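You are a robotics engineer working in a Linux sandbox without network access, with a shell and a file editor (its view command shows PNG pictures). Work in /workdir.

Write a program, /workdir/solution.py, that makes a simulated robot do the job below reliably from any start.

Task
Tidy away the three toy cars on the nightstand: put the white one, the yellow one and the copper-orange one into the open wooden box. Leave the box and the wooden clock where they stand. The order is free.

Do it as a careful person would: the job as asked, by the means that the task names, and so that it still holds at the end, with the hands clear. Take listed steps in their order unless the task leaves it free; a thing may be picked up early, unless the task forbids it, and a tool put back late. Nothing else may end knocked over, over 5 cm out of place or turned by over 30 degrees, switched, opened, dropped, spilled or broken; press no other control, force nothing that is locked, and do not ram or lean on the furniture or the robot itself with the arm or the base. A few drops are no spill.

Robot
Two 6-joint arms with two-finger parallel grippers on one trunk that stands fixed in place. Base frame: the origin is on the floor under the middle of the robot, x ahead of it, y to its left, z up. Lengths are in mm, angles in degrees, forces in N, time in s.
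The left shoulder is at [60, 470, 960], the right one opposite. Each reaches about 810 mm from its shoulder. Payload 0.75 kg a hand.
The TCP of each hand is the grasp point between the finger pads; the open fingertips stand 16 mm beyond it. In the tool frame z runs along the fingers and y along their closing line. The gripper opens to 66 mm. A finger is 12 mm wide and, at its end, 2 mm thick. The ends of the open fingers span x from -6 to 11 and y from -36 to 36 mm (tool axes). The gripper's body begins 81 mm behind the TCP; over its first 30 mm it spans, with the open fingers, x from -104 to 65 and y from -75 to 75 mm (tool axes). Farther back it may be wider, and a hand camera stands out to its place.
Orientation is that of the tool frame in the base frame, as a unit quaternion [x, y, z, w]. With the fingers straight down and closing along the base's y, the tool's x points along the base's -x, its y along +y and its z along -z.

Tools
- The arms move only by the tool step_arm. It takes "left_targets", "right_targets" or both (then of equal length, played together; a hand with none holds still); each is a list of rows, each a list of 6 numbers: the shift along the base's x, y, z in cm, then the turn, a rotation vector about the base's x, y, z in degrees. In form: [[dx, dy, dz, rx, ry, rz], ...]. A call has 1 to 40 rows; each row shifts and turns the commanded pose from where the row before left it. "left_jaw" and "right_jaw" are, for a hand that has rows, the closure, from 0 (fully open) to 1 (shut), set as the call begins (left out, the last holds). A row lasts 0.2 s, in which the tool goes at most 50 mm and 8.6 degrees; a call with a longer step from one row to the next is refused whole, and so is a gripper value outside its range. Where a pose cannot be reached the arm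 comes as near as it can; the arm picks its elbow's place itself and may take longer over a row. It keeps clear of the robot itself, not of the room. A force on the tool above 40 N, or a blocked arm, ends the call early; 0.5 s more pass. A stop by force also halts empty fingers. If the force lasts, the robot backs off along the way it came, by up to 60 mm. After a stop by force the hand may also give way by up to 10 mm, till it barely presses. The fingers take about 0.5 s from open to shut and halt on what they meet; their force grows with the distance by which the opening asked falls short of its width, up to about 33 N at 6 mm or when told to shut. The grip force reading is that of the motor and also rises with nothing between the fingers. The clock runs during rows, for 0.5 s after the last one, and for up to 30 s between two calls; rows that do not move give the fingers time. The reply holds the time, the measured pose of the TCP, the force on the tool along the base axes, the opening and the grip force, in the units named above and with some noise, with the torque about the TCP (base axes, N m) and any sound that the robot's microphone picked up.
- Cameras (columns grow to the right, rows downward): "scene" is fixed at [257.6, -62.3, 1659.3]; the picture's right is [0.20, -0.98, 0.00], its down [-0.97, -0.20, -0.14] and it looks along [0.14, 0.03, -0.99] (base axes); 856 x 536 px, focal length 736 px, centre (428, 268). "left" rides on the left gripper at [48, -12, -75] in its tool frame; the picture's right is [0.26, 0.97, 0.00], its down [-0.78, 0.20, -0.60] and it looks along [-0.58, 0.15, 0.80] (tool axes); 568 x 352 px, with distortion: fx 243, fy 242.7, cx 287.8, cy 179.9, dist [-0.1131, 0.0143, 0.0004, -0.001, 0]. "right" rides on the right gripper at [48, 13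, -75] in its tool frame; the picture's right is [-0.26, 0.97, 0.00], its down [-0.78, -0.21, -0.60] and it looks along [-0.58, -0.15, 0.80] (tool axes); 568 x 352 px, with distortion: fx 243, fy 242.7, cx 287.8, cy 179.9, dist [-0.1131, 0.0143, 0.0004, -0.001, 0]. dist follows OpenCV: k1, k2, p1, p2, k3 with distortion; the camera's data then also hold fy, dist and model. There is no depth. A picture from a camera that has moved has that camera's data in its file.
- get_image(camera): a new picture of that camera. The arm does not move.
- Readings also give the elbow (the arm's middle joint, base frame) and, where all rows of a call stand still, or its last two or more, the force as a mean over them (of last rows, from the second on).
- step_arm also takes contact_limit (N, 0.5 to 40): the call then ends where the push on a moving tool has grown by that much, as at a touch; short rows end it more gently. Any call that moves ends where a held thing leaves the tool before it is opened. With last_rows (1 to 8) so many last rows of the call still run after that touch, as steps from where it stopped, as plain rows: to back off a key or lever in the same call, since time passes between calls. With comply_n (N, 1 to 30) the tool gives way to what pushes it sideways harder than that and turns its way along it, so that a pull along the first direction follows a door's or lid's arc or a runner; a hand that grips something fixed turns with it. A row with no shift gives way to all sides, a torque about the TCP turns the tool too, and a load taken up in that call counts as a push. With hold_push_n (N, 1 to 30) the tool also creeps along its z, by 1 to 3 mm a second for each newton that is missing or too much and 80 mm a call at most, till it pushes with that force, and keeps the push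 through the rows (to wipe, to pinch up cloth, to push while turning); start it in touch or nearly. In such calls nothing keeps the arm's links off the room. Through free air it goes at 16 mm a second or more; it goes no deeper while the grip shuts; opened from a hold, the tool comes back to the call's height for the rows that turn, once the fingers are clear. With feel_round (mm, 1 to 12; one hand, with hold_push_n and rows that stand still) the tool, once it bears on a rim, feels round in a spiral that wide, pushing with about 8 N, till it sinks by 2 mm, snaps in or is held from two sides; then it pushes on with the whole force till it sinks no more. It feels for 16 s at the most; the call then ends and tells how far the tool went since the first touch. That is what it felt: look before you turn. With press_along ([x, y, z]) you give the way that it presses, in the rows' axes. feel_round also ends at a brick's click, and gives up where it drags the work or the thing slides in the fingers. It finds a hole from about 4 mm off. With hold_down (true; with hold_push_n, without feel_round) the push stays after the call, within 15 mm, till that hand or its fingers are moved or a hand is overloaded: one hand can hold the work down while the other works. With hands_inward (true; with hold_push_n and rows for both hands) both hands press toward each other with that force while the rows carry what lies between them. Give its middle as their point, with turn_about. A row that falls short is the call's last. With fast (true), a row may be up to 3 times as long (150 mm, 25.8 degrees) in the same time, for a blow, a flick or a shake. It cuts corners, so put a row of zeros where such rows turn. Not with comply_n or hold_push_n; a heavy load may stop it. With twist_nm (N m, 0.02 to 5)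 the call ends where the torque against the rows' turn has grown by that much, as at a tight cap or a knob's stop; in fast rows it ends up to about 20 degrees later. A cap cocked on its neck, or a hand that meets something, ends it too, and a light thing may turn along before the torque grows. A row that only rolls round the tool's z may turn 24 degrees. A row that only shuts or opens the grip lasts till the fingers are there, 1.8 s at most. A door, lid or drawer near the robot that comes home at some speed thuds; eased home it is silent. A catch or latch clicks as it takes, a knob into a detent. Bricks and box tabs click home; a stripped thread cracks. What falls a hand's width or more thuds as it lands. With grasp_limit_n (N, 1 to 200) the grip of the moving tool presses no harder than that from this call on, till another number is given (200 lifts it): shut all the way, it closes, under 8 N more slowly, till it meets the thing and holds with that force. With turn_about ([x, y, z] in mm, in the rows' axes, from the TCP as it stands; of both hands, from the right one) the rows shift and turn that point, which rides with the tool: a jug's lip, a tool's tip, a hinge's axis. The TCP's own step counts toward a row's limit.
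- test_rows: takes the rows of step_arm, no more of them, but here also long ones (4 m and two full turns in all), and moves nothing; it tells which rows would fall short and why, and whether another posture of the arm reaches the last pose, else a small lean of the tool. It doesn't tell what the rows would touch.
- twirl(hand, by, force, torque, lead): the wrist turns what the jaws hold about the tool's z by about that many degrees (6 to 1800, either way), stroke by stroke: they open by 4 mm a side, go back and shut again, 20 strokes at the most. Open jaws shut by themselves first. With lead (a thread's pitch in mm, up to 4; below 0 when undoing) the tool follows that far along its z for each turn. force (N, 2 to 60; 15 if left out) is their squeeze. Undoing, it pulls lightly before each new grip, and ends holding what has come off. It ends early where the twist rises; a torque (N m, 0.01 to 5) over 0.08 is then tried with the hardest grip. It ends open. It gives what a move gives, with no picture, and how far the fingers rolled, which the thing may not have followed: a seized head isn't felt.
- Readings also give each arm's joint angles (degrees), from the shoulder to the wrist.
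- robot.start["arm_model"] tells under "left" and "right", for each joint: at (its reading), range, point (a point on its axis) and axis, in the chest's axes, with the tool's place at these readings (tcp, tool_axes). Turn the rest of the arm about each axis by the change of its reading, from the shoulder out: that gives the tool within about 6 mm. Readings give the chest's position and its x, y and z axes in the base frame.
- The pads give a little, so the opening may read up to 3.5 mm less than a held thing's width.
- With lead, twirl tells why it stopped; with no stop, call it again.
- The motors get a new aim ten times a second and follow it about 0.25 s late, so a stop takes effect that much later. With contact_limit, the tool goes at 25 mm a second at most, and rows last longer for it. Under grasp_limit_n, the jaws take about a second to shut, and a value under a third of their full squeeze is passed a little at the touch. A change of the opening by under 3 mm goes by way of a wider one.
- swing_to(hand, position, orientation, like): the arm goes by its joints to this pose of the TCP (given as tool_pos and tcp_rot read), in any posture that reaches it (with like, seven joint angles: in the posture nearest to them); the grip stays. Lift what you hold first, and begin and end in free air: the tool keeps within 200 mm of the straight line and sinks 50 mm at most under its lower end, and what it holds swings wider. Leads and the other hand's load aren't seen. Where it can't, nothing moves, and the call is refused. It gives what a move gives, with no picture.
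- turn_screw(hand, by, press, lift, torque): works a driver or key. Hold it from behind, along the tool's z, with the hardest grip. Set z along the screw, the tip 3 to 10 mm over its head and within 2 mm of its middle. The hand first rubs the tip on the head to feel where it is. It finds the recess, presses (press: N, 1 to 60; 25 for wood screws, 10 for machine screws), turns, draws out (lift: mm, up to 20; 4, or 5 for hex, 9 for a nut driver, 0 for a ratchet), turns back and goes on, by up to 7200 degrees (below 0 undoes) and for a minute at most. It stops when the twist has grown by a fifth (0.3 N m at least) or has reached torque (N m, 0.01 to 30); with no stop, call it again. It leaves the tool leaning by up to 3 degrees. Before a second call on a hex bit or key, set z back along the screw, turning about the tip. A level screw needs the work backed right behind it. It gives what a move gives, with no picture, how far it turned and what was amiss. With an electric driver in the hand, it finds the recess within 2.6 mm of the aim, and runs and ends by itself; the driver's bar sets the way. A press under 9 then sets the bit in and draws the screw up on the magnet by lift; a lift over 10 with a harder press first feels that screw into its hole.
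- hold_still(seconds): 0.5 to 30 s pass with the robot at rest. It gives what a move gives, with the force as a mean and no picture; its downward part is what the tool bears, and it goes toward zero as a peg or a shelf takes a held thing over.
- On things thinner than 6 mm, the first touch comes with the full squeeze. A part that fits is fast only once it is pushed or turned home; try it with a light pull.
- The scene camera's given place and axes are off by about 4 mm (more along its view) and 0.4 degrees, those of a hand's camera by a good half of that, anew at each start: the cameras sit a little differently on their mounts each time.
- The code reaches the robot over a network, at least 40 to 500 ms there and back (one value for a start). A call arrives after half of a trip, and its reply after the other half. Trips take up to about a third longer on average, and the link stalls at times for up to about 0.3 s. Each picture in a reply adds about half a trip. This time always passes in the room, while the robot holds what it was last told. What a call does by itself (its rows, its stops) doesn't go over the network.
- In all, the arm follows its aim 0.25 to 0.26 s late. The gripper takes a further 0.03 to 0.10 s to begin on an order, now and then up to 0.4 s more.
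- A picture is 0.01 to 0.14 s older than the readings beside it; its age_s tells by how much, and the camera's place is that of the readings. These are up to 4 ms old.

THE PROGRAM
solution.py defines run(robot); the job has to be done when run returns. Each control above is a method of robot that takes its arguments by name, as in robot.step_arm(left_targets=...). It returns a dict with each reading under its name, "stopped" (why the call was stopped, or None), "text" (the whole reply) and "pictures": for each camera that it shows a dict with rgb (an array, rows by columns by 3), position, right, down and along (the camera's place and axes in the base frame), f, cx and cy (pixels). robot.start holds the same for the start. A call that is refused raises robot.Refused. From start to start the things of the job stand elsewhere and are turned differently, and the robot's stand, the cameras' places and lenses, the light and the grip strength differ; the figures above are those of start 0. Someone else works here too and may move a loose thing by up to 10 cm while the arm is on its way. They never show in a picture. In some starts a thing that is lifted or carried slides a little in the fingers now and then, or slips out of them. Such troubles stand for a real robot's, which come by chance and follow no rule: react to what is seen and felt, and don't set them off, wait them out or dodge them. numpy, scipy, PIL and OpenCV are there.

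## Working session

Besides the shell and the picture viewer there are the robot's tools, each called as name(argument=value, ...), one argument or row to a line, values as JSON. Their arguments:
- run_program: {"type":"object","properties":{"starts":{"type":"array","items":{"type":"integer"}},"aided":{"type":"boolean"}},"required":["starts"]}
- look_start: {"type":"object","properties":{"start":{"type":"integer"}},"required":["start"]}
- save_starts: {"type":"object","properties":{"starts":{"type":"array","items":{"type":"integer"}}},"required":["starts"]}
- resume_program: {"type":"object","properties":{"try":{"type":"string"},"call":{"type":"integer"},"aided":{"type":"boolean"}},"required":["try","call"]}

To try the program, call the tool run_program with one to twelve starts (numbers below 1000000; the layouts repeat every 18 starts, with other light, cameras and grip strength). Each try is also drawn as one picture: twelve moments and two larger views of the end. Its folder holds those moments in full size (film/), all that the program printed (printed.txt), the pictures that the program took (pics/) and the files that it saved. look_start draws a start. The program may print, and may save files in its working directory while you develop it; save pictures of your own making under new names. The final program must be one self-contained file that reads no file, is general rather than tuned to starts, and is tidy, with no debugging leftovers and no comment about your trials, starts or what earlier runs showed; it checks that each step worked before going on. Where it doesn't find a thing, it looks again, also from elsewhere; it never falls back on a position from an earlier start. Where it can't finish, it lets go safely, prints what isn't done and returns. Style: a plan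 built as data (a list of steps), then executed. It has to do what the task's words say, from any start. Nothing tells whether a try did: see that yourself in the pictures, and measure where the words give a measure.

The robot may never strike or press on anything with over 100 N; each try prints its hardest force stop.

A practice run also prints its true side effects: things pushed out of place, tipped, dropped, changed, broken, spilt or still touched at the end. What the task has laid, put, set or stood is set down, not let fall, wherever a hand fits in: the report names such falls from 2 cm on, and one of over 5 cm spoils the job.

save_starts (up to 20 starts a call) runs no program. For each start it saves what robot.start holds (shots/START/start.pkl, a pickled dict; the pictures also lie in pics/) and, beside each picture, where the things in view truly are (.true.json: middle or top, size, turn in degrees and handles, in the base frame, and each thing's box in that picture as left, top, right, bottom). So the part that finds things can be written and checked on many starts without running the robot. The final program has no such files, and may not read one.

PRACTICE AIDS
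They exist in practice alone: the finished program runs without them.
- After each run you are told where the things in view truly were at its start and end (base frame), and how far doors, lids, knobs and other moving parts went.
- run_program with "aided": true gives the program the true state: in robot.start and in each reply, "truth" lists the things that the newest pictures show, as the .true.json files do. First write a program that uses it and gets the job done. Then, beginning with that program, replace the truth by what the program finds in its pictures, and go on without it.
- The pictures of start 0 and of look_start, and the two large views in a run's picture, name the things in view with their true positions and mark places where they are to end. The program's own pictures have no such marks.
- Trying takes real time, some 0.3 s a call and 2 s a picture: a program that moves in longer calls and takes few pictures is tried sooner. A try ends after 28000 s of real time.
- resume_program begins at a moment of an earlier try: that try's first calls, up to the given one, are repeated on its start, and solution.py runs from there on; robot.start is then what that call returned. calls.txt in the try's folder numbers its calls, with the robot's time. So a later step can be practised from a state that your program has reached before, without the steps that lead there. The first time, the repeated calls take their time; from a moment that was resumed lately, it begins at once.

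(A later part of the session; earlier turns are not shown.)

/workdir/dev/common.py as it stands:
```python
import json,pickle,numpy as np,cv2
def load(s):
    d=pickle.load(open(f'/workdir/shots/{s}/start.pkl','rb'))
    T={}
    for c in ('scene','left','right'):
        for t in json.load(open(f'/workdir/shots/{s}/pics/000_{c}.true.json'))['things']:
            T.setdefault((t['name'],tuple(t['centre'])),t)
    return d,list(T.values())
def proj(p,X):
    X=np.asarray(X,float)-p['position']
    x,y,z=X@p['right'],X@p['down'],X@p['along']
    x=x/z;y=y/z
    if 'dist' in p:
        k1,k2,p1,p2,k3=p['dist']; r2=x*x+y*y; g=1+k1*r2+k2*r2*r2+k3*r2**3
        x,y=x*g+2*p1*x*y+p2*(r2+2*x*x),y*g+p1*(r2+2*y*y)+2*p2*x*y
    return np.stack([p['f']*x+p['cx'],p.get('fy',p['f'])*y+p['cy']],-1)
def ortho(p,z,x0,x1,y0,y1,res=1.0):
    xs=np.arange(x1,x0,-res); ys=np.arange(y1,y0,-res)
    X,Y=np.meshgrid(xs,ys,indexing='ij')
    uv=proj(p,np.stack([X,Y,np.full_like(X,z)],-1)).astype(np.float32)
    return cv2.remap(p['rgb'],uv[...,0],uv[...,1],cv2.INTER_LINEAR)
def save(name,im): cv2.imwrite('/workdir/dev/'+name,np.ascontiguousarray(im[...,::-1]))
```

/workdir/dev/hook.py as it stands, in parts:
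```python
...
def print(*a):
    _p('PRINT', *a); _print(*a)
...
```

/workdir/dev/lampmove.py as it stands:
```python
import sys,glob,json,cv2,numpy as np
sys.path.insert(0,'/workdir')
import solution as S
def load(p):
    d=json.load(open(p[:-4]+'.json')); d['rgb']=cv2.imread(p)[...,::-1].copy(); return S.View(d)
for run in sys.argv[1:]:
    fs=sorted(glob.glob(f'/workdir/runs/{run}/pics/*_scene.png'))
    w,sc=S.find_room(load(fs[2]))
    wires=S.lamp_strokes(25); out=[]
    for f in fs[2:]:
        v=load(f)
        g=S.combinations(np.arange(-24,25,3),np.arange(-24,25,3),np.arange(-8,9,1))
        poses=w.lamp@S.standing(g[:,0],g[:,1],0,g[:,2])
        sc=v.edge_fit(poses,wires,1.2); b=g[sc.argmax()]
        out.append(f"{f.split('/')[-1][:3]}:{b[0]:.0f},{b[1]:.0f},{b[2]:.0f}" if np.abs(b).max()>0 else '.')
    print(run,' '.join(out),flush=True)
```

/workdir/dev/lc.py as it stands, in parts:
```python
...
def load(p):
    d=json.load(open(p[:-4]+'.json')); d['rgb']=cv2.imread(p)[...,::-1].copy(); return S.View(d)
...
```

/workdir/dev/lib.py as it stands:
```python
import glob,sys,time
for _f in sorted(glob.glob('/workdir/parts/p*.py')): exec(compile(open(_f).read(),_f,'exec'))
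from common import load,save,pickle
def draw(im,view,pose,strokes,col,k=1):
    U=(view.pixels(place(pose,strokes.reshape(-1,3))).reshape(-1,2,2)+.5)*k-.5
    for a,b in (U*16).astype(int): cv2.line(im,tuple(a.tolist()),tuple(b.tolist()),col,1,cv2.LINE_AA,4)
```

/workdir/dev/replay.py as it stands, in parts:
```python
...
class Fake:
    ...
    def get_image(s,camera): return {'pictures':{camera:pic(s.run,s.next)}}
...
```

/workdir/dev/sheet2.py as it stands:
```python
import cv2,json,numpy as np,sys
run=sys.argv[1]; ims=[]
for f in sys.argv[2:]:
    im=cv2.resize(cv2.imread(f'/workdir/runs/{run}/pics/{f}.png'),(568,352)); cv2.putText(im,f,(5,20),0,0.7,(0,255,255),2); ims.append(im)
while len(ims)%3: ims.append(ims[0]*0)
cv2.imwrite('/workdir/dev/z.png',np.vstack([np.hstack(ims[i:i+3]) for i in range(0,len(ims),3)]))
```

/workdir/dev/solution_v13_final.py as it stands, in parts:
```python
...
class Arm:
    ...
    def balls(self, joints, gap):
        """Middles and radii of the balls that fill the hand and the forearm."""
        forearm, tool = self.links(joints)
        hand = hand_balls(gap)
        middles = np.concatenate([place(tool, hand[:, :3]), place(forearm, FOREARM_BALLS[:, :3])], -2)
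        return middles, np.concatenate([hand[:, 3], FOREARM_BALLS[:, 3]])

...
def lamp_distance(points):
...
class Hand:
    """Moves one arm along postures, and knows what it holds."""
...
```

run_program(
  starts=[324,325,326,327,328,329,330,331,332,333,336,339],
)

```text
start 324: the program ran to its end; ended at 359 s after 178 calls; force stops 0; side effects: none; picture: runs/046_start324/film.png
truly, at the start (base frame, mm): toy car middle [396.0, 11.0, 703.0], turned -129.0 degrees; wooden box middle [441.0, -136.0, 724.0], turned 80.0 degrees; toy car middle [485.0, 61.0, 703.0], turned 144.0 degrees; toy car middle [486.0, -292.0, 703.0], turned -104.0 degrees; wooden clock middle [603.0, -372.0, 791.0], turned -90.0 degrees; cage pendant middle [520.0, -130.0, 1248.0], turned -90.0 degrees; front wheel middle [481.0, -313.0, 697.0], turned to 0.0 degrees (shut 0.0, open 360.0); rear wheel middle [409.0, 27.0, 697.0], turned to 0.0 degrees (shut 0.0, open 360.0); rear wheel middle [491.0, -272.0, 697.0], turned to 0.0 degrees (shut 0.0, open 360.0); front wheel middle [383.0, -5.0, 697.0], turned to 0.0 degrees (shut 0.0, open 360.0); front wheel middle [468.0, 73.0, 697.0], turned to -0.0 degrees (shut 0.0, open 360.0); rear wheel middle [502.0, 49.0, 697.0], turned to -0.0 degrees (shut 0.0, open 360.0)
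truly, at the end (base frame, mm): toy car middle [389.0, -120.0, 711.0], turned -60.0 degrees; wooden box middle [441.0, -136.0, 724.0], turned 80.0 degrees; toy car middle [500.0, -155.0, 711.0], turned 170.0 degrees; toy car middle [439.0, -119.0, 711.0], turned -92.0 degrees; wooden clock middle [603.0, -372.0, 791.0], turned -90.0 degrees; front wheel middle [400.0, -138.0, 705.0], turned to 4.1 degrees (shut 0.0, open 360.0); front wheel middle [438.0, -140.0, 705.0], turned to -33.1 degrees (shut 0.0, open 360.0); front wheel middle [480.0, -151.0, 705.0], turned to -7.1 degrees (shut 0.0, open 360.0)
truly, parts that move: front wheel turns from 0 (shut) to 360 (open) degrees: 0 at the start, 0 to 0 on the way, 0 at the end; rear wheel turns from 0 (shut) to 360 (open) degrees: 0 at the start, 0 to 0 on the way, 0 at the end; rear wheel turns from 0 (shut) to 360 (open) degrees: 0 at the start, 0 to 0 on the way, 0 at the end; front wheel turns from 0 (shut) to 360 (open) degrees: 0 at the start, 0 to 0 on the way, 0 at the end; front wheel turns from 0 (shut) to 360 (open) degrees: -0 at the start, -0 to -0 on the way, -0 at the end; rear wheel turns from 0 (shut) to 360 (open) degrees: -0 at the start, -0 to -0 on the way, -0 at the end; rear wheel turns from 0 (shut) to 360 (open) degrees: 0 at the start, -33.3 to 0 on the way, -0 at the end; top nightstand drawer slides from 0 (shut) to 250 (open) mm: -0 at the start, -0 to -0 on the way, -0 at the end
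All three cars are set down in the box.

start 325: the program ran to its end; ended at 421 s after 213 calls; force stops 0; side effects: none; picture: runs/046_start325/film.png
truly, at the start (base frame, mm): toy car middle [353.0, -10.0, 703.0], turned -10.0 degrees; wooden box middle [370.0, -206.0, 724.0], turned 20.0 degrees; toy car middle [444.0, 5.0, 703.0], turned -77.0 degrees; toy car middle [337.0, -470.0, 703.0], turned 93.0 degrees; cage pendant middle [470.0, -180.0, 1248.0], turned -90.0 degrees; rear wheel middle [332.0, -6.0, 697.0], turned to 0.0 degrees (shut 0.0, open 360.0); front wheel middle [374.0, -14.0, 697.0], turned to 0.0 degrees (shut 0.0, open 360.0); rear wheel middle [439.0, 25.0, 697.0], turned to -0.0 degrees (shut 0.0, open 360.0); front wheel middle [449.0, -15.0, 697.0], turned to -0.0 degrees (shut 0.0, open 360.0); front wheel middle [336.0, -449.0, 697.0], turned to 0.0 degrees (shut 0.0, open 360.0); rear wheel middle [338.0, -491.0, 697.0], turned to 0.0 degrees (shut 0.0, open 360.0); wooden clock middle [616.0, -393.0, 791.0], turned -90.0 degrees
truly, at the end (base frame, mm): toy car middle [358.0, -147.0, 711.0], turned 31.0 degrees; wooden box middle [370.0, -206.0, 724.0], turned 19.0 degrees; toy car middle [379.0, -199.0, 711.0], turned -6.0 degrees; toy car middle [383.0, -249.0, 711.0], turned 2.0 degrees; rear wheel middle [362.0, -250.0, 705.0], turned to 841.3 degrees (shut 0.0, open 360.0); front wheel middle [404.0, -248.0, 705.0], turned to 896.9 degrees (shut 0.0, open 360.0); wooden clock middle [616.0, -393.0, 791.0], turned -90.0 degrees; rear wheel middle [358.0, -197.0, 705.0], turned to -6.1 degrees (shut 0.0, open 360.0); front wheel middle [400.0, -201.0, 705.0], turned to 30.5 degrees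 (shut 0.0, open 360.0); rear wheel middle [340.0, -158.0, 705.0], turned to 8.2 degrees (shut 0.0, open 360.0); moose cushion middle [340.0, 557.0, 562.0]; cage pendant middle [470.0, -180.0, 1248.0], turned -90.0 degrees
truly, parts that move: rear wheel turns from 0 (shut) to 360 (open) degrees: 0 at the start, 0 to 0 on the way, 0 at the end; front wheel turns from 0 (shut) to 360 (open) degrees: 0 at the start, 0 to 0 on the way, 0 at the end; rear wheel turns from 0 (shut) to 360 (open) degrees: -0 at the start, -0 to -0 on the way, -0 at the end; front wheel turns from 0 (shut) to 360 (open) degrees: -0 at the start, -0 to -0 on the way, -0 at the end; front wheel turns from 0 (shut) to 360 (open) degrees: 0 at the start, 0 to 0 on the way, 0 at the end; rear wheel turns from 0 (shut) to 360 (open) degrees: 0 at the start, 0 to 0 on the way, 0 at the end; front wheel turns from 0 (shut) to 360 (open) degrees: 0 at the start, 0 to 896.9 on the way, 896.9 at the end; rear wheel turns from 0 (shut) to 360 (open) degrees: 0 at the start, -23.5 to 867.8 on the way, -23.4 at the end
Trouble: the yellow car is not where it should be
All three cars are set down in the box.

start 326: the program ran to its end; ended at 477 s after 227 calls; force stops 0; side effects: none; picture: runs/046_start326/film.png
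truly, at the start (base frame, mm): toy car middle [353.0, 71.0, 703.0], turned -166.0 degrees; wooden box middle [403.0, -182.0, 724.0], turned -73.0 degrees; toy car middle [411.0, 5.0, 703.0], turned 24.0 degrees; toy car middle [356.0, -424.0, 703.0], turned -27.0 degrees; wooden clock middle [554.0, -372.0, 791.0], turned -90.0 degrees; cage pendant middle [469.0, -129.0, 1248.0], turned -92.0 degrees; front wheel middle [375.0, -434.0, 697.0], turned to 0.0 degrees (shut 0.0, open 360.0); rear wheel middle [337.0, -415.0, 697.0], turned to 0.0 degrees (shut 0.0, open 360.0); front wheel middle [333.0, 66.0, 697.0], turned to 0.0 degrees (shut 0.0, open 360.0); rear wheel middle [392.0, -4.0, 697.0], turned to -0.0 degrees (shut 0.0, open 360.0); rear wheel middle [373.0, 76.0, 697.0], turned to 0.0 degrees (shut 0.0, open 360.0); front wheel middle [430.0, 13.0, 697.0], turned to -0.0 degrees (shut 0.0, open 360.0)
truly, at the end (base frame, mm): toy car middle [404.0, -170.0, 711.0], turned -100.0 degrees; wooden box middle [403.0, -182.0, 724.0], turned -73.0 degrees; toy car middle [466.0, -158.0, 711.0], turned 72.0 degrees; toy car middle [360.0, -203.0, 711.0], turned 113.0 degrees; wooden clock middle [554.0, -372.0, 791.0], turned -90.0 degrees; rear wheel middle [368.0, -222.0, 705.0], turned to -1.3 degrees (shut 0.0, open 360.0); front wheel middle [352.0, -184.0, 705.0], turned to 33.0 degrees (shut 0.0, open 360.0); front wheel middle [400.0, -191.0, 705.0], turned to 22.2 degrees (shut 0.0, open 360.0); rear wheel middle [459.0, -178.0, 705.0], turned to 11.3 degrees (shut 0.0, open 360.0); rear wheel middle [407.0, -150.0, 705.0], turned to -66.9 degrees (shut 0.0, open 360.0); front wheel middle [472.0, -138.0, 705.0], turned to 3.4 degrees (shut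 0.0, open 360.0)
truly, parts that move: front wheel turns from 0 (shut) to 360 (open) degrees: 0 at the start, 0 to 0 on the way, 0 at the end; rear wheel turns from 0 (shut) to 360 (open) degrees: 0 at the start, 0 to 0 on the way, 0 at the end; front wheel turns from 0 (shut) to 360 (open) degrees: 0 at the start, 0 to 0 on the way, 0 at the end; rear wheel turns from 0 (shut) to 360 (open) degrees: -0 at the start, -0 to -0 on the way, -0 at the end; rear wheel turns from 0 (shut) to 360 (open) degrees: 0 at the start, 0 to 0 on the way, 0 at the end; front wheel turns from 0 (shut) to 360 (open) degrees: -0 at the start, -0 to -0 on the way, -0 at the end; front wheel turns from 0 (shut) to 360 (open) degrees: 0 at the start, 0 to 0 on the way, 0 at the end; rear wheel turns from 0 (shut) to 360 (open) degrees: 0 at the start, 0 to 0 on the way, 0 at the end
All three cars are set down in the box.

start 327: the program ran to its end; ended at 357 s after 188 calls; force stops 0; side effects: none; picture: runs/046_start327/film.png
truly, at the start (base frame, mm): toy car middle [420.0, -7.0, 703.0], turned 172.0 degrees; wooden box middle [388.0, -157.0, 724.0], turned -102.0 degrees; toy car middle [430.0, 48.0, 703.0], turned 12.0 degrees; toy car middle [472.0, -368.0, 703.0], turned 113.0 degrees; wooden clock middle [570.0, -372.0, 791.0], turned -90.0 degrees; cage pendant middle [470.0, -130.0, 1248.0], turned -90.0 degrees; front wheel middle [464.0, -349.0, 697.0], turned to 0.0 degrees (shut 0.0, open 360.0); rear wheel middle [480.0, -387.0, 697.0], turned to 0.0 degrees (shut 0.0, open 360.0); rear wheel middle [409.0, 43.0, 697.0], turned to -0.0 degrees (shut 0.0, open 360.0); front wheel middle [399.0, -4.0, 697.0], turned to 0.0 degrees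 (shut 0.0, open 360.0); front wheel middle [451.0, 52.0, 697.0], turned to -0.0 degrees (shut 0.0, open 360.0); rear wheel middle [441.0, -10.0, 697.0], turned to 0.0 degrees (shut 0.0, open 360.0)
truly, at the end (base frame, mm): toy car middle [427.0, -163.0, 711.0], turned -110.0 degrees; wooden box middle [388.0, -157.0, 724.0], turned -102.0 degrees; toy car middle [381.0, -144.0, 711.0], turned 67.0 degrees; toy car middle [329.0, -154.0, 711.0], turned -77.0 degrees; wooden clock middle [570.0, -372.0, 791.0], turned -90.0 degrees; front wheel middle [333.0, -175.0, 705.0], turned to 59.0 degrees (shut 0.0, open 360.0); front wheel middle [420.0, -183.0, 705.0], turned to -26.6 degrees (shut 0.0, open 360.0); rear wheel middle [373.0, -164.0, 705.0], turned to -6.0 degrees (shut 0.0, open 360.0)
truly, parts that move: front wheel turns from 0 (shut) to 360 (open) degrees: 0 at the start, 0 to 0 on the way, 0 at the end; rear wheel turns from 0 (shut) to 360 (open) degrees: 0 at the start, 0 to 0 on the way, 0 at the end; rear wheel turns from 0 (shut) to 360 (open) degrees: -0 at the start, -0 to -0 on the way, -0 at the end; front wheel turns from 0 (shut) to 360 (open) degrees: 0 at the start, 0 to 0 on the way, 0 at the end; front wheel turns from 0 (shut) to 360 (open) degrees: -0 at the start, -0 to -0 on the way, -0 at the end; rear wheel turns from 0 (shut) to 360 (open) degrees: 0 at the start, 0 to 0 on the way, 0 at the end; front wheel turns from 0 (shut) to 360 (open) degrees: 0 at the start, 0 to 59 on the way, 59 at the end; rear wheel turns from 0 (shut) to 360 (open) degrees: 0 at the start, -39.6 to 0 on the way, -6 at the end
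All three cars are set down in the box.

start 328: the program ran to its end; ended at 459 s after 234 calls; force stops 0; side effects: none; picture: runs/046_start328/film.png
truly, at the start (base frame, mm): toy car middle [314.0, -33.0, 703.0], turned 154.0 degrees; wooden box middle [497.0, -205.0, 724.0], turned 81.0 degrees; toy car middle [492.0, 70.0, 703.0], turned -175.0 degrees; toy car middle [361.0, -384.0, 703.0], turned -79.0 degrees; rear wheel middle [357.0, -363.0, 697.0], turned to 0.0 degrees (shut 0.0, open 360.0); front wheel middle [365.0, -405.0, 697.0], turned to 0.0 degrees (shut 0.0, open 360.0); cage pendant middle [471.0, -128.0, 1248.0], turned -97.0 degrees; front wheel middle [295.0, -24.0, 697.0], turned to 0.0 degrees (shut 0.0, open 360.0); wooden clock middle [616.0, -401.0, 791.0], turned -90.0 degrees; rear wheel middle [333.0, -42.0, 697.0], turned to 0.0 degrees (shut 0.0, open 360.0); front wheel middle [471.0, 68.0, 697.0], turned to -0.0 degrees (shut 0.0, open 360.0); rear wheel middle [513.0, 72.0, 697.0], turned to -0.0 degrees (shut 0.0, open 360.0)
truly, at the end (base frame, mm): toy car middle [506.0, -194.0, 711.0], turned -101.0 degrees; wooden box middle [497.0, -205.0, 724.0], turned 81.0 degrees; toy car middle [442.0, -192.0, 711.0], turned -85.0 degrees; toy car middle [557.0, -206.0, 711.0], turned -102.0 degrees; wooden clock middle [616.0, -401.0, 791.0], turned -90.0 degrees; front wheel middle [443.0, -213.0, 705.0], turned to 5.1 degrees (shut 0.0, open 360.0); front wheel middle [502.0, -215.0, 705.0], turned to -31.4 degrees (shut 0.0, open 360.0)
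truly, parts that move: rear wheel turns from 0 (shut) to 360 (open) degrees: 0 at the start, 0 to 0 on the way, 0 at the end; front wheel turns from 0 (shut) to 360 (open) degrees: 0 at the start, 0 to 0 on the way, 0 at the end; front wheel turns from 0 (shut) to 360 (open) degrees: 0 at the start, 0 to 0 on the way, 0 at the end; rear wheel turns from 0 (shut) to 360 (open) degrees: 0 at the start, 0 to 0 on the way, 0 at the end; front wheel turns from 0 (shut) to 360 (open) degrees: -0 at the start, -0 to -0 on the way, -0 at the end; rear wheel turns from 0 (shut) to 360 (open) degrees: -0 at the start, -0 to -0 on the way, -0 at the end; front wheel turns from 0 (shut) to 360 (open) degrees: 0 at the start, -5.3 to 5.1 on the way, 5.1 at the end; rear wheel turns from 0 (shut) to 360 (open) degrees: 0 at the start, -17.5 to 0 on the way, -17.5 at the end
All three cars are set down in the box.

start 329: the program ran to its end; ended at 446 s after 210 calls; force stops 0; side effects: none; picture: runs/046_start329/film.png
truly, at the start (base frame, mm): toy car middle [300.0, 39.0, 703.0], turned -136.0 degrees; wooden box middle [414.0, -141.0, 724.0], turned 95.0 degrees; toy car middle [466.0, 46.0, 703.0], turned -56.0 degrees; toy car middle [437.0, -394.0, 703.0], turned 36.0 degrees; cage pendant middle [473.0, -132.0, 1248.0], turned -81.0 degrees; wooden clock middle [616.0, -327.0, 791.0], turned -90.0 degrees; front wheel middle [454.0, -382.0, 697.0], turned to 0.0 degrees (shut 0.0, open 360.0); rear wheel middle [420.0, -406.0, 697.0], turned to 0.0 degrees (shut 0.0, open 360.0); front wheel middle [285.0, 24.0, 697.0], turned to 0.0 degrees (shut 0.0, open 360.0); rear wheel middle [315.0, 54.0, 697.0], turned to 0.0 degrees (shut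 0.0, open 360.0); rear wheel middle [454.0, 63.0, 697.0], turned to -0.0 degrees (shut 0.0, open 360.0); front wheel middle [478.0, 29.0, 697.0], turned to -0.0 degrees (shut 0.0, open 360.0)
truly, at the end (base frame, mm): toy car middle [471.0, -125.0, 711.0], turned -73.0 degrees; wooden box middle [414.0, -141.0, 724.0], turned 95.0 degrees; toy car middle [373.0, -143.0, 711.0], turned 104.0 degrees; toy car middle [420.0, -119.0, 711.0], turned 101.0 degrees; wooden clock middle [616.0, -327.0, 791.0], turned -90.0 degrees; rear wheel middle [378.0, -164.0, 705.0], turned to 3.2 degrees (shut 0.0, open 360.0); rear wheel middle [424.0, -140.0, 705.0], turned to 8.6 degrees (shut 0.0, open 360.0); front wheel middle [368.0, -123.0, 705.0], turned to 39.4 degrees (shut 0.0, open 360.0); cage pendant middle [470.0, -132.0, 1248.0], turned -97.0 degrees; front wheel middle [477.0, -145.0, 705.0], turned to 42.5 degrees (shut 0.0, open 360.0)
truly, parts that move: front wheel turns from 0 (shut) to 360 (open) degrees: 0 at the start, 0 to 0 on the way, 0 at the end; rear wheel turns from 0 (shut) to 360 (open) degrees: 0 at the start, 0 to 0 on the way, 0 at the end; front wheel turns from 0 (shut) to 360 (open) degrees: 0 at the start, 0 to 0 on the way, 0 at the end; rear wheel turns from 0 (shut) to 360 (open) degrees: 0 at the start, 0 to 0 on the way, 0 at the end; rear wheel turns from 0 (shut) to 360 (open) degrees: -0 at the start, -0 to -0 on the way, -0 at the end; front wheel turns from 0 (shut) to 360 (open) degrees: -0 at the start, -0 to -0 on the way, -0 at the end; front wheel turns from 0 (shut) to 360 (open) degrees: 0 at the start, 0 to 39.3 on the way, 21.7 at the end; rear wheel turns from 0 (shut) to 360 (open) degrees: 0 at the start, 0 to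 8.6 on the way, 8.6 at the end
All three cars are set down in the box.

start 330: the program ran to its end; ended at 466 s after 216 calls; force stops 0; side effects: none; picture: runs/046_start330/film.png
truly, at the start (base frame, mm): toy car middle [393.0, 9.0, 703.0], turned 48.0 degrees; wooden box middle [418.0, -136.0, 724.0], turned 104.0 degrees; toy car middle [516.0, 77.0, 703.0], turned -18.0 degrees; toy car middle [574.0, -287.0, 703.0], turned 99.0 degrees; cage pendant middle [520.0, -130.0, 1248.0], turned -90.0 degrees; wooden clock middle [666.0, -312.0, 791.0], turned -90.0 degrees; front wheel middle [407.0, 25.0, 697.0], turned to 0.0 degrees (shut 0.0, open 360.0); rear wheel middle [379.0, -7.0, 697.0], turned to 0.0 degrees (shut 0.0, open 360.0); rear wheel middle [577.0, -308.0, 697.0], turned to 0.0 degrees (shut 0.0, open 360.0); front wheel middle [571.0, -266.0, 697.0], turned to 0.0 degrees (shut 0.0, open 360.0); rear wheel middle [496.0, 83.0, 697.0], turned to -0.0 degrees (shut 0.0, open 360.0); front wheel middle [536.0, 71.0, 697.0], turned to -0.0 degrees (shut 0.0, open 360.0)
truly, at the end (base frame, mm): toy car middle [423.0, -139.0, 711.0], turned 113.0 degrees; wooden box middle [418.0, -136.0, 724.0], turned 104.0 degrees; toy car middle [478.0, -113.0, 711.0], turned -65.0 degrees; toy car middle [370.0, -146.0, 711.0], turned 97.0 degrees; rear wheel middle [372.0, -167.0, 705.0], turned to 31.3 degrees (shut 0.0, open 360.0)
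truly, parts that move: front wheel turns from 0 (shut) to 360 (open) degrees: 0 at the start, 0 to 0 on the way, 0 at the end; rear wheel turns from 0 (shut) to 360 (open) degrees: 0 at the start, 0 to 0 on the way, 0 at the end; rear wheel turns from 0 (shut) to 360 (open) degrees: 0 at the start, 0 to 0 on the way, 0 at the end; front wheel turns from 0 (shut) to 360 (open) degrees: 0 at the start, 0 to 0 on the way, 0 at the end; rear wheel turns from 0 (shut) to 360 (open) degrees: -0 at the start, -0 to -0 on the way, -0 at the end; front wheel turns from 0 (shut) to 360 (open) degrees: -0 at the start, -0 to -0 on the way, -0 at the end; rear wheel turns from 0 (shut) to 360 (open) degrees: 0 at the start, 0 to 31.3 on the way, 31.3 at the end; front wheel turns from 0 (shut) to 360 (open) degrees: 0 at the start, 0 to 0 on the way, -0 at the end
Trouble: the copper car is not where it should be
All three cars are set down in the box.

start 331: the program ran to its end; ended at 431 s after 213 calls; force stops 0; side effects: none; picture: runs/046_start331/film.png
truly, at the start (base frame, mm): toy car middle [354.0, -84.0, 703.0], turned 108.0 degrees; wooden box middle [514.0, -128.0, 724.0], turned -16.0 degrees; toy car middle [518.0, 57.0, 703.0], turned -61.0 degrees; toy car middle [521.0, -307.0, 703.0], turned -161.0 degrees; wooden clock middle [616.0, -340.0, 791.0], turned -90.0 degrees; cage pendant middle [470.0, -130.0, 1248.0], turned -90.0 degrees; front wheel middle [501.0, -314.0, 697.0], turned to 0.0 degrees (shut 0.0, open 360.0); rear wheel middle [541.0, -300.0, 697.0], turned to 0.0 degrees (shut 0.0, open 360.0); front wheel middle [347.0, -64.0, 697.0], turned to 0.0 degrees (shut 0.0, open 360.0); rear wheel middle [361.0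, -104.0, 697.0], turned to 0.0 degrees (shut 0.0, open 360.0); rear wheel middle [508.0, 75.0, 697.0], turned to -0.0 degrees (shut 0.0, open 360.0); front wheel middle [528.0, 39.0, 697.0], turned to -0.0 degrees (shut 0.0, open 360.0)
truly, at the end (base frame, mm): toy car middle [532.0, -181.0, 711.0], turned -120.0 degrees; wooden box middle [516.0, -130.0, 724.0], turned -15.0 degrees; toy car middle [532.0, -89.0, 711.0], turned 62.0 degrees; toy car middle [489.0, -158.0, 711.0], turned -100.0 degrees; wooden clock middle [616.0, -340.0, 791.0], turned -90.0 degrees
truly, parts that move: front wheel turns from 0 (shut) to 360 (open) degrees: 0 at the start, 0 to 0 on the way, 0 at the end; rear wheel turns from 0 (shut) to 360 (open) degrees: 0 at the start, 0 to 0 on the way, 0 at the end; front wheel turns from 0 (shut) to 360 (open) degrees: 0 at the start, 0 to 0 on the way, 0 at the end; rear wheel turns from 0 (shut) to 360 (open) degrees: 0 at the start, 0 to 0 on the way, 0 at the end; rear wheel turns from 0 (shut) to 360 (open) degrees: -0 at the start, -0 to -0 on the way, -0 at the end; front wheel turns from 0 (shut) to 360 (open) degrees: -0 at the start, -0 to -0 on the way, -0 at the end; front wheel turns from 0 (shut) to 360 (open) degrees: 0 at the start, 0 to 717.1 on the way, 57.6 at the end; rear wheel turns from 0 (shut) to 360 (open) degrees: 0 at the start, -23.5 to 728.9 on the way, -23.5 at the end
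Trouble: the yellow car is not where it should be
All three cars are set down in the box.

start 332: the program ran to its end; ended at 655 s after 307 calls; force stops 0; side effects: none; picture: runs/046_start332/film.png
truly, at the start (base frame, mm): toy car middle [319.0, 64.0, 703.0], turned 165.0 degrees; wooden box middle [432.0, -162.0, 724.0], turned 116.0 degrees; toy car middle [561.0, 46.0, 703.0], turned -166.0 degrees; toy car middle [478.0, -415.0, 703.0], turned -37.0 degrees; cage pendant middle [470.0, -130.0, 1248.0], turned -90.0 degrees; rear wheel middle [461.0, -402.0, 697.0], turned to 0.0 degrees (shut 0.0, open 360.0); wooden clock middle [616.0, -323.0, 791.0], turned -90.0 degrees; front wheel middle [495.0, -428.0, 697.0], turned to 0.0 degrees (shut 0.0, open 360.0); front wheel middle [299.0, 70.0, 697.0], turned to 0.0 degrees (shut 0.0, open 360.0); rear wheel middle [339.0, 58.0, 697.0], turned to 0.0 degrees (shut 0.0, open 360.0); front wheel middle [541.0, 41.0, 697.0], turned to -0.0 degrees (shut 0.0, open 360.0)
truly, at the end (base frame, mm): toy car middle [397.0, -178.0, 711.0], turned 120.0 degrees; wooden box middle [432.0, -162.0, 724.0], turned 116.0 degrees; toy car middle [485.0, -131.0, 711.0], turned -78.0 degrees; toy car middle [438.0, -160.0, 711.0], turned 94.0 degrees; wooden clock middle [616.0, -323.0, 791.0], turned -90.0 degrees
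truly, parts that move: rear wheel turns from 0 (shut) to 360 (open) degrees: 0 at the start, 0 to 0 on the way, 0 at the end; front wheel turns from 0 (shut) to 360 (open) degrees: 0 at the start, 0 to 0 on the way, 0 at the end; front wheel turns from 0 (shut) to 360 (open) degrees: 0 at the start, 0 to 0 on the way, 0 at the end; rear wheel turns from 0 (shut) to 360 (open) degrees: 0 at the start, 0 to 0 on the way, 0 at the end; front wheel turns from 0 (shut) to 360 (open) degrees: -0 at the start, -0 to -0 on the way, -0 at the end; rear wheel turns from 0 (shut) to 360 (open) degrees: 0 at the start, -147.5 to 0 on the way, -58.4 at the end; front wheel turns from 0 (shut) to 360 (open) degrees: 0 at the start, 0 to 138.2 on the way, 45.1 at the end; top nightstand drawer slides from 0 (shut) to 250 (open) mm: -0 at the start, -0 to -0 on the way, -0 at the end
Trouble: the yellow car slipped out of the fingers
Trouble: the yellow car slipped out of the fingers
All three cars are set down in the box.

start 333: the program ran to its end; ended at 431 s after 225 calls; force stops 0; side effects: none; picture: runs/046_start333/film.png
truly, at the start (base frame, mm): toy car middle [254.0, 357.0, 703.0], turned -141.0 degrees; wooden box middle [439.0, 202.0, 724.0], turned 101.0 degrees; toy car middle [412.0, 409.0, 703.0], turned -148.0 degrees; toy car middle [588.0, 70.0, 703.0], turned -152.0 degrees; cage pendant middle [459.0, 276.0, 1248.0], turned -45.0 degrees; front wheel middle [394.0, 398.0, 697.0], turned to -0.0 degrees (shut 0.0, open 360.0); rear wheel middle [270.0, 370.0, 697.0], turned to 0.0 degrees (shut 0.0, open 360.0); rear wheel middle [429.0, 420.0, 697.0], turned to -0.0 degrees (shut 0.0, open 360.0); front wheel middle [238.0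, 344.0, 697.0], turned to 0.0 degrees (shut 0.0, open 360.0); front wheel middle [569.0, 60.0, 697.0], turned to 0.0 degrees (shut 0.0, open 360.0); rear wheel middle [606.0, 80.0, 697.0], turned to 0.0 degrees (shut 0.0, open 360.0)
truly, at the end (base frame, mm): toy car middle [422.0, 167.0, 711.0], turned -5.0 degrees; wooden box middle [439.0, 201.0, 724.0], turned 101.0 degrees; toy car middle [379.0, 210.0, 711.0], turned 14.0 degrees; toy car middle [476.0, 222.0, 711.0], turned -142.0 degrees; cage pendant middle [459.0, 276.0, 1248.0], turned -45.0 degrees; star cushion middle [527.0, -683.0, 755.0]
truly, parts that move: front wheel turns from 0 (shut) to 360 (open) degrees: -0 at the start, -0 to -0 on the way, -0 at the end; rear wheel turns from 0 (shut) to 360 (open) degrees: 0 at the start, 0 to 0 on the way, 0 at the end; rear wheel turns from 0 (shut) to 360 (open) degrees: -0 at the start, -0 to -0 on the way, -0 at the end; front wheel turns from 0 (shut) to 360 (open) degrees: 0 at the start, 0 to 0 on the way, 0 at the end; front wheel turns from 0 (shut) to 360 (open) degrees: 0 at the start, 0 to 0 on the way, 0 at the end; rear wheel turns from 0 (shut) to 360 (open) degrees: 0 at the start, 0 to 0 on the way, 0 at the end; top nightstand drawer slides from 0 (shut) to 250 (open) mm: -0 at the start, -0 to -0 on the way, -0 at the end; middle nightstand drawer slides from 0 (shut) to 250 (open) mm: 0 at the start, 0 to 0 on the way, 0 at the end
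All three cars are set down in the box.

start 336: the program ran to its end; ended at 621 s after 345 calls; force stops 0; side effects: none; picture: runs/046_start336/film.png
truly, at the start (base frame, mm): toy car middle [390.0, 80.0, 703.0], turned -15.0 degrees; wooden box middle [455.0, -85.0, 724.0], turned 76.0 degrees; toy car middle [492.0, 51.0, 703.0], turned -154.0 degrees; toy car middle [464.0, -313.0, 703.0], turned 149.0 degrees; cage pendant middle [470.0, -130.0, 1248.0], turned -90.0 degrees; front wheel middle [446.0, -302.0, 697.0], turned to 0.0 degrees (shut 0.0, open 360.0); rear wheel middle [370.0, 85.0, 697.0], turned to 0.0 degrees (shut 0.0, open 360.0); front wheel middle [410.0, 74.0, 697.0], turned to 0.0 degrees (shut 0.0, open 360.0); rear wheel middle [482.0, -324.0, 697.0], turned to 0.0 degrees (shut 0.0, open 360.0); front wheel middle [473.0, 42.0, 697.0], turned to -0.0 degrees (shut 0.0, open 360.0); rear wheel middle [511.0, 60.0, 697.0], turned to -0.0 degrees (shut 0.0, open 360.0); wooden clock middle [616.0, -324.0, 791.0], turned -90.0 degrees
truly, at the end (base frame, mm): toy car middle [468.0, -66.0, 711.0], turned 9.0 degrees; wooden box middle [455.0, -85.0, 724.0], turned 76.0 degrees; toy car middle [503.0, -112.0, 711.0], turned -30.0 degrees; toy car middle [411.0, -94.0, 711.0], turned 150.0 degrees; wooden clock middle [616.0, -324.0, 791.0], turned -90.0 degrees; cage pendant middle [470.0, -130.0, 1248.0], turned -90.0 degrees
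truly, parts that move: front wheel turns from 0 (shut) to 360 (open) degrees: 0 at the start, 0 to 0 on the way, 0 at the end; rear wheel turns from 0 (shut) to 360 (open) degrees: 0 at the start, 0 to 0 on the way, 0 at the end; front wheel turns from 0 (shut) to 360 (open) degrees: 0 at the start, 0 to 0 on the way, 0 at the end; rear wheel turns from 0 (shut) to 360 (open) degrees: 0 at the start, 0 to 0 on the way, 0 at the end; front wheel turns from 0 (shut) to 360 (open) degrees: -0 at the start, -0 to -0 on the way, -0 at the end; rear wheel turns from 0 (shut) to 360 (open) degrees: -0 at the start, -0 to -0 on the way, -0 at the end; top nightstand drawer slides from 0 (shut) to 250 (open) mm: -0 at the start, -0 to -0 on the way, -0 at the end; middle nightstand drawer slides from 0 (shut) to 250 (open) mm: 0 at the start, 0 to 0 on the way, 0 at the end
All three cars are set down in the box.

start 339: the program ran to its end; ended at 443 s after 198 calls; force stops 0; side effects: none; picture: runs/046_start339/film.png
truly, at the start (base frame, mm): toy car middle [378.0, 67.0, 703.0], turned 30.0 degrees; wooden box middle [425.0, -86.0, 724.0], turned 112.0 degrees; toy car middle [541.0, 58.0, 703.0], turned -8.0 degrees; toy car middle [522.0, -266.0, 703.0], turned -172.0 degrees; cage pendant middle [470.0, -130.0, 1248.0], turned -90.0 degrees; rear wheel middle [360.0, 56.0, 697.0], turned to 0.0 degrees (shut 0.0, open 360.0); front wheel middle [396.0, 78.0, 697.0], turned to 0.0 degrees (shut 0.0, open 360.0); rear wheel middle [520.0, 61.0, 697.0], turned to -0.0 degrees (shut 0.0, open 360.0); front wheel middle [562.0, 55.0, 697.0], turned to -0.0 degrees (shut 0.0, open 360.0)
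truly, at the end (base frame, mm): toy car middle [378.0, -109.0, 711.0], turned -60.0 degrees; wooden box middle [425.0, -86.0, 724.0], turned 112.0 degrees; toy car middle [467.0, -88.0, 711.0], turned -65.0 degrees; toy car middle [422.0, -103.0, 711.0], turned 118.0 degrees; wooden clock middle [616.0, -312.0, 791.0], turned -90.0 degrees; cage pendant middle [470.0, -130.0, 1248.0], turned -90.0 degrees; front wheel middle [388.0, -127.0, 705.0], turned to 3.7 degrees (shut 0.0, open 360.0)
truly, parts that move: rear wheel turns from 0 (shut) to 360 (open) degrees: 0 at the start, 0 to 0 on the way, 0 at the end; front wheel turns from 0 (shut) to 360 (open) degrees: 0 at the start, 0 to 0 on the way, 0 at the end; rear wheel turns from 0 (shut) to 360 (open) degrees: -0 at the start, -0 to -0 on the way, -0 at the end; front wheel turns from 0 (shut) to 360 (open) degrees: -0 at the start, -0 to -0 on the way, -0 at the end; front wheel turns from 0 (shut) to 360 (open) degrees: 0 at the start, 0 to 3.7 on the way, 3.7 at the end; rear wheel turns from 0 (shut) to 360 (open) degrees: 0 at the start, 0 to 734 on the way, -0 at the end; front wheel turns from 0 (shut) to 360 (open) degrees: 0 at the start, 0 to 0 on the way, 0 at the end; rear wheel turns from 0 (shut) to 360 (open) degrees: 0 at the start, 0 to 0 on the way, 0 at the end
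Trouble: the yellow car is not where it should be
Trouble: the white car is not where it should be
All three cars are set down in the box.
```

```bash
cd /workdir; python - <<'E'
import numpy as np
R={324:((441,-136,80),[(389,-120,-60),(500,-155,170),(439,-119,-92)]),
325:((370,-206,19),[(358,-147,31),(379,-199,-6),(383,-249,2)]),
326:((403,-182,-73),[(404,-170,-100),(466,-158,72),(360,-203,113)]),
327:((388,-157,-102),[(427,-163,-110),(381,-144,67),(329,-154,-77)]),
328:((497,-205,81),[(506,-194,-101),(442,-192,-85),(557,-206,-102)]),
329:((414,-141,95),[(471,-125,-73),(373,-143,104),(420,-119,101)]),
330:((418,-136,104),[(423,-139,113),(478,-113,-65),(370,-146,97)]),
331:((516,-130,-15),[(532,-181,-120),(532,-89,62),(489,-158,-100)]),
332:((432,-162,116),[(397,-178,120),(485,-131,-78),(438,-160,94)]),
333:((439,201,101),[(422,167,-5),(379,210,14),(476,222,-142)]),
336:((455,-85,76),[(468,-66,9),(503,-112,-30),(411,-94,150)]),
339:((425,-86,112),[(378,-109,-60),(467,-88,-65),(422,-103,118)])}
def rot(a):
    a=np.radians(a);return np.array([[np.cos(a),-np.sin(a)],[np.sin(a),np.cos(a)]])
for s,(b,cars) in R.items():
    print(s,[round(float((np.array([62,104])-np.abs((np.array([(x,y) for x in(-36,36) for y in(-14,14)])@rot(c[2]).T+c[:2]-b[:2])@rot(b[2]))).min())) for c in cars],end='; ')
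E
echo; cd dev; cat > tstartlamp.py <<'E'
from lib import *
import os
for s in sorted(int(x) for x in os.listdir('/workdir/shots')):
    d,T=load(s); L=[t for t in T if 'pend' in t['name']]
    if not L: continue
    L=L[0]; out=[]
    for n in ('left','right'):
        h=Hand(type('R',(),{'start':d}),n); m,r=h.arm.balls(h.joints,66)
        dd=lamp_distance(m-[*L['centre'][:2],0])-r; out.append((n[0],int(dd.argmin()),round(dd.min())))
    if min(o[2] for o in out)<10 or L['yaw'] not in(-90,-45): print(s,s%18,L['centre'][:2],L['yaw'],out)
E
python tstartlamp.py; cd ..; python dev/sheet2.py 046_start329 000_scene 001_scene $(ls runs/046_start329/pics | grep scene.png | sed -n 3p | cut -d. -f1) 000_left 000_right
```

```text
324 [16, 7, 8]; 325 [16, 13, 22]; 326 [12, 5, 17]; 327 [22, 13, 14]; 328 [13, 19, 17]; 329 [13, 23, 3]; 330 [20, 16, 23]; 331 [11, 22, 26]; 332 [24, 19, 23]; 333 [8, 10, 20]; 336 [13, 12, 19]; 339 [21, 8, 10]; 
0 0 [520.0, -130.0] -90.0 [('l', 38, 37), ('r', 38, 3)]
1 1 [470.0, -180.0] -90.0 [('l', 24, 37), ('r', 38, -6)]
5 5 [470.0, -130.0] -90.0 [('l', 24, 19), ('r', 38, 7)]
7 7 [470.0, -130.0] -90.0 [('l', 38, 1), ('r', 27, -4)]
10 10 [470.0, -130.0] -90.0 [('l', 24, 30), ('r', 31, 5)]
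11 11 [471.0, -132.0] -89.0 [('l', 38, -8), ('r', 27, 10)]
13 13 [470.0, -130.0] -90.0 [('l', 24, 36), ('r', 31, 7)]
14 14 [470.0, -130.0] -90.0 [('l', 38, 6), ('r', 33, 60)]
16 16 [470.0, -130.0] -90.0 [('l', 24, 36), ('r', 27, 4)]
17 17 [470.0, -130.0] -90.0 [('l', 38, 3), ('r', 27, 9)]
20 2 [470.0, -130.0] -90.0 [('l', 38, 6), ('r', 27, 14)]
21 3 [470.0, -130.0] -90.0 [('l', 24, 6), ('r', 42, 6)]
26 8 [470.0, -130.0] -90.0 [('l', 38, 6), ('r', 31, 33)]
27 9 [459.0, 276.0] -45.0 [('l', 38, 5), ('r', 38, 104)]
28 10 [470.0, -130.0] -90.0 [('l', 24, 3), ('r', 27, -1)]
31 13 [470.0, -130.0] -90.0 [('l', 24, 9), ('r', 38, -1)]
32 14 [470.0, -130.0] -90.0 [('l', 38, -3), ('r', 27, -2)]
34 16 [470.0, -130.0] -90.0 [('l', 24, 12), ('r', 38, -2)]
35 17 [469.0, -132.0] -98.0 [('l', 38, 7), ('r', 38, 0)]
206 8 [470.0, -130.0] -90.0 [('l', 24, 24), ('r', 27, 9)]
403 7 [470.0, -130.0] -90.0 [('l', 24, 22), ('r', 31, 8)]
902 2 [470.0, -130.0] -90.0 [('l', 38, -3), ('r', 38, 18)]
904 4 [470.0, -130.0] -90.0 [('l', 24, 5), ('r', 27, 60)]
906 6 [520.0, -130.0] -90.0 [('l', 38, 55), ('r', 38, 8)]
907 7 [470.0, -130.0] -90.0 [('l', 24, 20), ('r', 38, -4)]
908 8 [470.0, -130.0] -90.0 [('l', 38, -7), ('r', 42, 2)]
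910 10 [470.0, -130.0] -90.0 [('l', 38, -2), ('r', 38, 7)]
911 11 [470.0, -130.0] -90.0 [('l', 38, 13), ('r', 27, 5)]
913 13 [470.0, -130.0] -90.0 [('l', 38, -2), ('r', 27, 18)]
916 16 [472.0, -122.0] -87.0 [('l', 38, 15), ('r', 27, 5)]
917 17 [470.0, -130.0] -90.0 [('l', 38, 49), ('r', 27, -3)]
918 0 [520.0, -130.0] -90.0 [('l', 38, 28), ('r', 38, 4)]
922 4 [470.0, -130.0] -90.0 [('l', 38, 6), ('r', 27, 9)]
923 5 [470.0, -130.0] -90.0 [('l', 38, 2), ('r', 38, 9)]
925 7 [470.0, -130.0] -90.0 [('l', 24, 14), ('r', 42, 1)]
926 8 [470.0, -130.0] -90.0 [('l', 38, -4), ('r', 38, 10)]
928 10 [470.0, -130.0] -90.0 [('l', 24, 25), ('r', 38, 8)]
931 13 [470.0, -130.0] -90.0 [('l', 38, 30), ('r', 38, 0)]
932 14 [470.0, -130.0] -90.0 [('l', 38, 8), ('r', 33, 7)]
933 15 [473.0, -122.0] -82.0 [('l', 24, 29), ('r', 38, -2)]
934 16 [470.0, -130.0] -90.0 [('l', 24, 37), ('r', 27, 5)]
938 2 [470.0, -130.0] -90.0 [('l', 38, 9), ('r', 27, 54)]
939 3 [470.0, -134.0] -82.0 [('l', 38, -4), ('r', 27, 7)]
941 5 [470.0, -130.0] -90.0 [('l', 38, 2), ('r', 33, 1)]
943 7 [470.0, -130.0] -90.0 [('l', 38, 15), ('r', 27, 6)]
944 8 [470.0, -130.0] -90.0 [('l', 24, 27), ('r', 27, 0)]
946 10 [470.0, -130.0] -90.0 [('l', 38, 9), ('r', 38, -2)]
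948 12 [470.0, -130.0] -90.0 [('l', 32, 47), ('r', 42, 8)]
951 15 [470.0, -130.0] -90.0 [('l', 38, 28), ('r', 31, 1)]
952 16 [470.0, -130.0] -90.0 [('l', 24, 13), ('r', 38, -6)]
953 17 [471.0, -124.0] -94.0 [('l', 24, 1), ('r', 38, 1)]
977 5 [470.0, -130.0] -90.0 [('l', 24, 22), ('r', 42, 9)]
995 5 [470.0, -130.0] -90.0 [('l', 38, 4), ('r', 38, 1)]
1013 5 [470.0, -130.0] -90.0 [('l', 24, 3), ('r', 27, 82)]
```

View /workdir/dev/z.png

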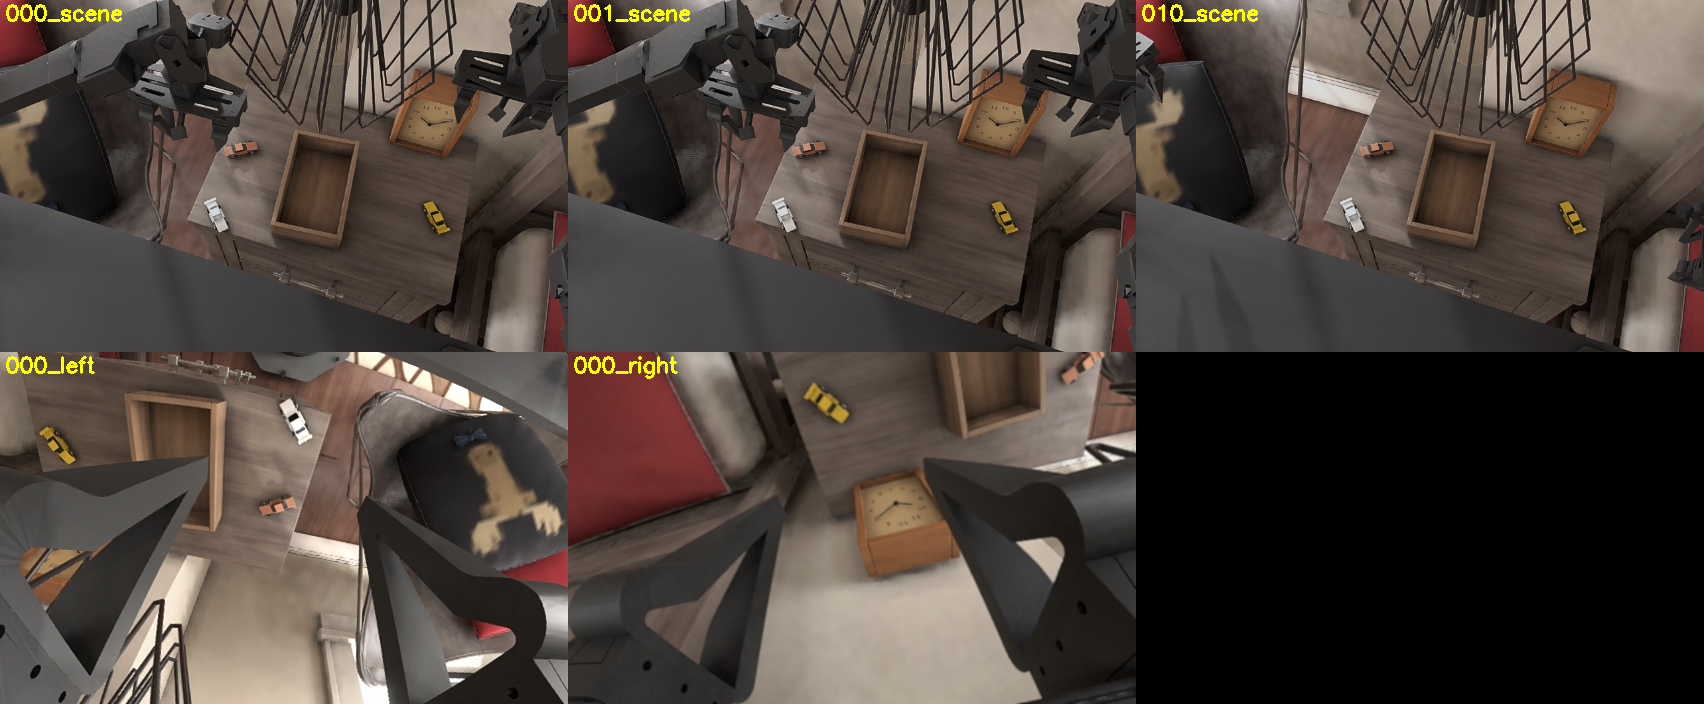

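```bash
cd /workdir; cat > solution.py <<'E'
def run(robot):
    for wait in (0.5, 0.5, 1, 2, 4, 10, 30):
        t = robot.hold_still(seconds=wait)["t"]
        print(t, [(x["centre"], x["yaw"]) for x in robot.get_image(camera="scene")["truth"] if "pendant" in x["name"]])
E
```

```text
(no output)
```

resume_program(
  try="046_start329",
  call=1,
  aided=true,
)

```text
start 329: the program ran to its end; ended at 56 s after 14 calls; force stops 0; side effects: none; picture: runs/047_start329/film.png
truly, at the start (base frame, mm): toy car middle [300.0, 39.0, 703.0], turned -136.0 degrees; wooden box middle [414.0, -141.0, 724.0], turned 95.0 degrees; toy car middle [466.0, 46.0, 703.0], turned -56.0 degrees; toy car middle [437.0, -394.0, 703.0], turned 36.0 degrees; cage pendant middle [473.0, -132.0, 1248.0], turned -81.0 degrees; wooden clock middle [616.0, -327.0, 791.0], turned -90.0 degrees; front wheel middle [454.0, -382.0, 697.0], turned to 0.0 degrees (shut 0.0, open 360.0); rear wheel middle [420.0, -406.0, 697.0], turned to 0.0 degrees (shut 0.0, open 360.0); front wheel middle [285.0, 24.0, 697.0], turned to 0.0 degrees (shut 0.0, open 360.0); rear wheel middle [315.0, 54.0, 697.0], turned to 0.0 degrees (shut 0.0, open 360.0); rear wheel middle [454.0, 63.0, 697.0], turned to -0.0 degrees (shut 0.0, open 360.0); front wheel middle [478.0, 29.0, 697.0], turned to -0.0 degrees (shut 0.0, open 360.0)
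truly, at the end (base frame, mm): toy car middle [300.0, 39.0, 703.0], turned -136.0 degrees; wooden box middle [414.0, -141.0, 724.0], turned 95.0 degrees; toy car middle [466.0, 46.0, 703.0], turned -56.0 degrees; toy car middle [437.0, -394.0, 703.0], turned 36.0 degrees; cage pendant middle [468.0, -134.0, 1248.0], turned -83.0 degrees; wooden clock middle [616.0, -327.0, 791.0], turned -90.0 degrees; front wheel middle [454.0, -382.0, 697.0], turned to 0.0 degrees (shut 0.0, open 360.0); rear wheel middle [420.0, -406.0, 697.0], turned to 0.0 degrees (shut 0.0, open 360.0); front wheel middle [285.0, 24.0, 697.0], turned to 0.0 degrees (shut 0.0, open 360.0); rear wheel middle [315.0, 54.0, 697.0], turned to 0.0 degrees (shut 0.0, open 360.0); rear wheel middle [454.0, 63.0, 697.0], turned to -0.0 degrees (shut 0.0, open 360.0); front wheel middle [478.0, 29.0, 697.0], turned to -0.0 degrees (shut 0.0, open 360.0)
truly, parts that move: front wheel turns from 0 (shut) to 360 (open) degrees: 0 at the start, 0 to 0 on the way, 0 at the end; rear wheel turns from 0 (shut) to 360 (open) degrees: 0 at the start, 0 to 0 on the way, 0 at the end; front wheel turns from 0 (shut) to 360 (open) degrees: 0 at the start, 0 to 0 on the way, 0 at the end; rear wheel turns from 0 (shut) to 360 (open) degrees: 0 at the start, 0 to 0 on the way, 0 at the end; rear wheel turns from 0 (shut) to 360 (open) degrees: -0 at the start, -0 to -0 on the way, -0 at the end; front wheel turns from 0 (shut) to 360 (open) degrees: -0 at the start, -0 to -0 on the way, -0 at the end
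1.5 [([468.0, -134.0, 1248.0], -83.0)]
3.0 [([468.0, -134.0, 1248.0], -83.0)]
5.1 [([468.0, -134.0, 1248.0], -83.0)]
8.2 [([468.0, -134.0, 1248.0], -83.0)]
13.2 [([468.0, -134.0, 1248.0], -83.0)]
24.2 [([468.0, -134.0, 1248.0], -83.0)]
55.3 [([468.0, -134.0, 1248.0], -83.0)]
```

```bash
cd /workdir; cp dev/solution_v13_final.py solution.py; cmp solution.py runs/046_start339/solution.py && echo restored
```

```text
restored
```

```bash
cd /workdir; head -12 runs/046_start329/calls.txt | tr '\n' ';'; echo; export OMP_NUM_THREADS=1; ls -d runs/046_start* | xargs -n1 basename | xargs -P 2 -n 6 timeout 550 python dev/lampmove.py
```

```text
1 0.1 s get_image;2 9.2 s step_arm;3 12.2 s step_arm;4 15.4 s step_arm;5 19.1 s step_arm;6 22.2 s step_arm;7 22.6 s get_image;8 28.4 s get_image;9 49.0 s step_arm;10 51.8 s step_arm;11 54.3 s step_arm;12 54.5 s get_image;
046_start324 . . . . . . . . . .
046_start330 . . . . . . . . . . . . . .
046_start325 . . . . . . . . . . . .
046_start331 . . . . . . . . . . . .
046_start326 . . . . . . . . . . . .
046_start332 . . . . . . . . . . . . . . . . . .
046_start327 . . . . . . . . . .
046_start333 . . . . . . . . . . . .
046_start328 . . . . . . . . . . . .
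046_start336 . . . . . . . . . . . . . . . . . .
046_start329 . . . . . . . . . . . .
046_start339 . . . . . . . . . . . . . .
```

save_starts(
  starts=[329,328,326],
)

```text
shots/329: start.pkl, pics/000_scene.true.json, pics/000_right.true.json, pics/000_left.true.json
shots/328: start.pkl, pics/000_scene.true.json, pics/000_right.true.json, pics/000_left.true.json
shots/326: start.pkl, pics/000_scene.true.json, pics/000_right.true.json, pics/000_left.true.json
```

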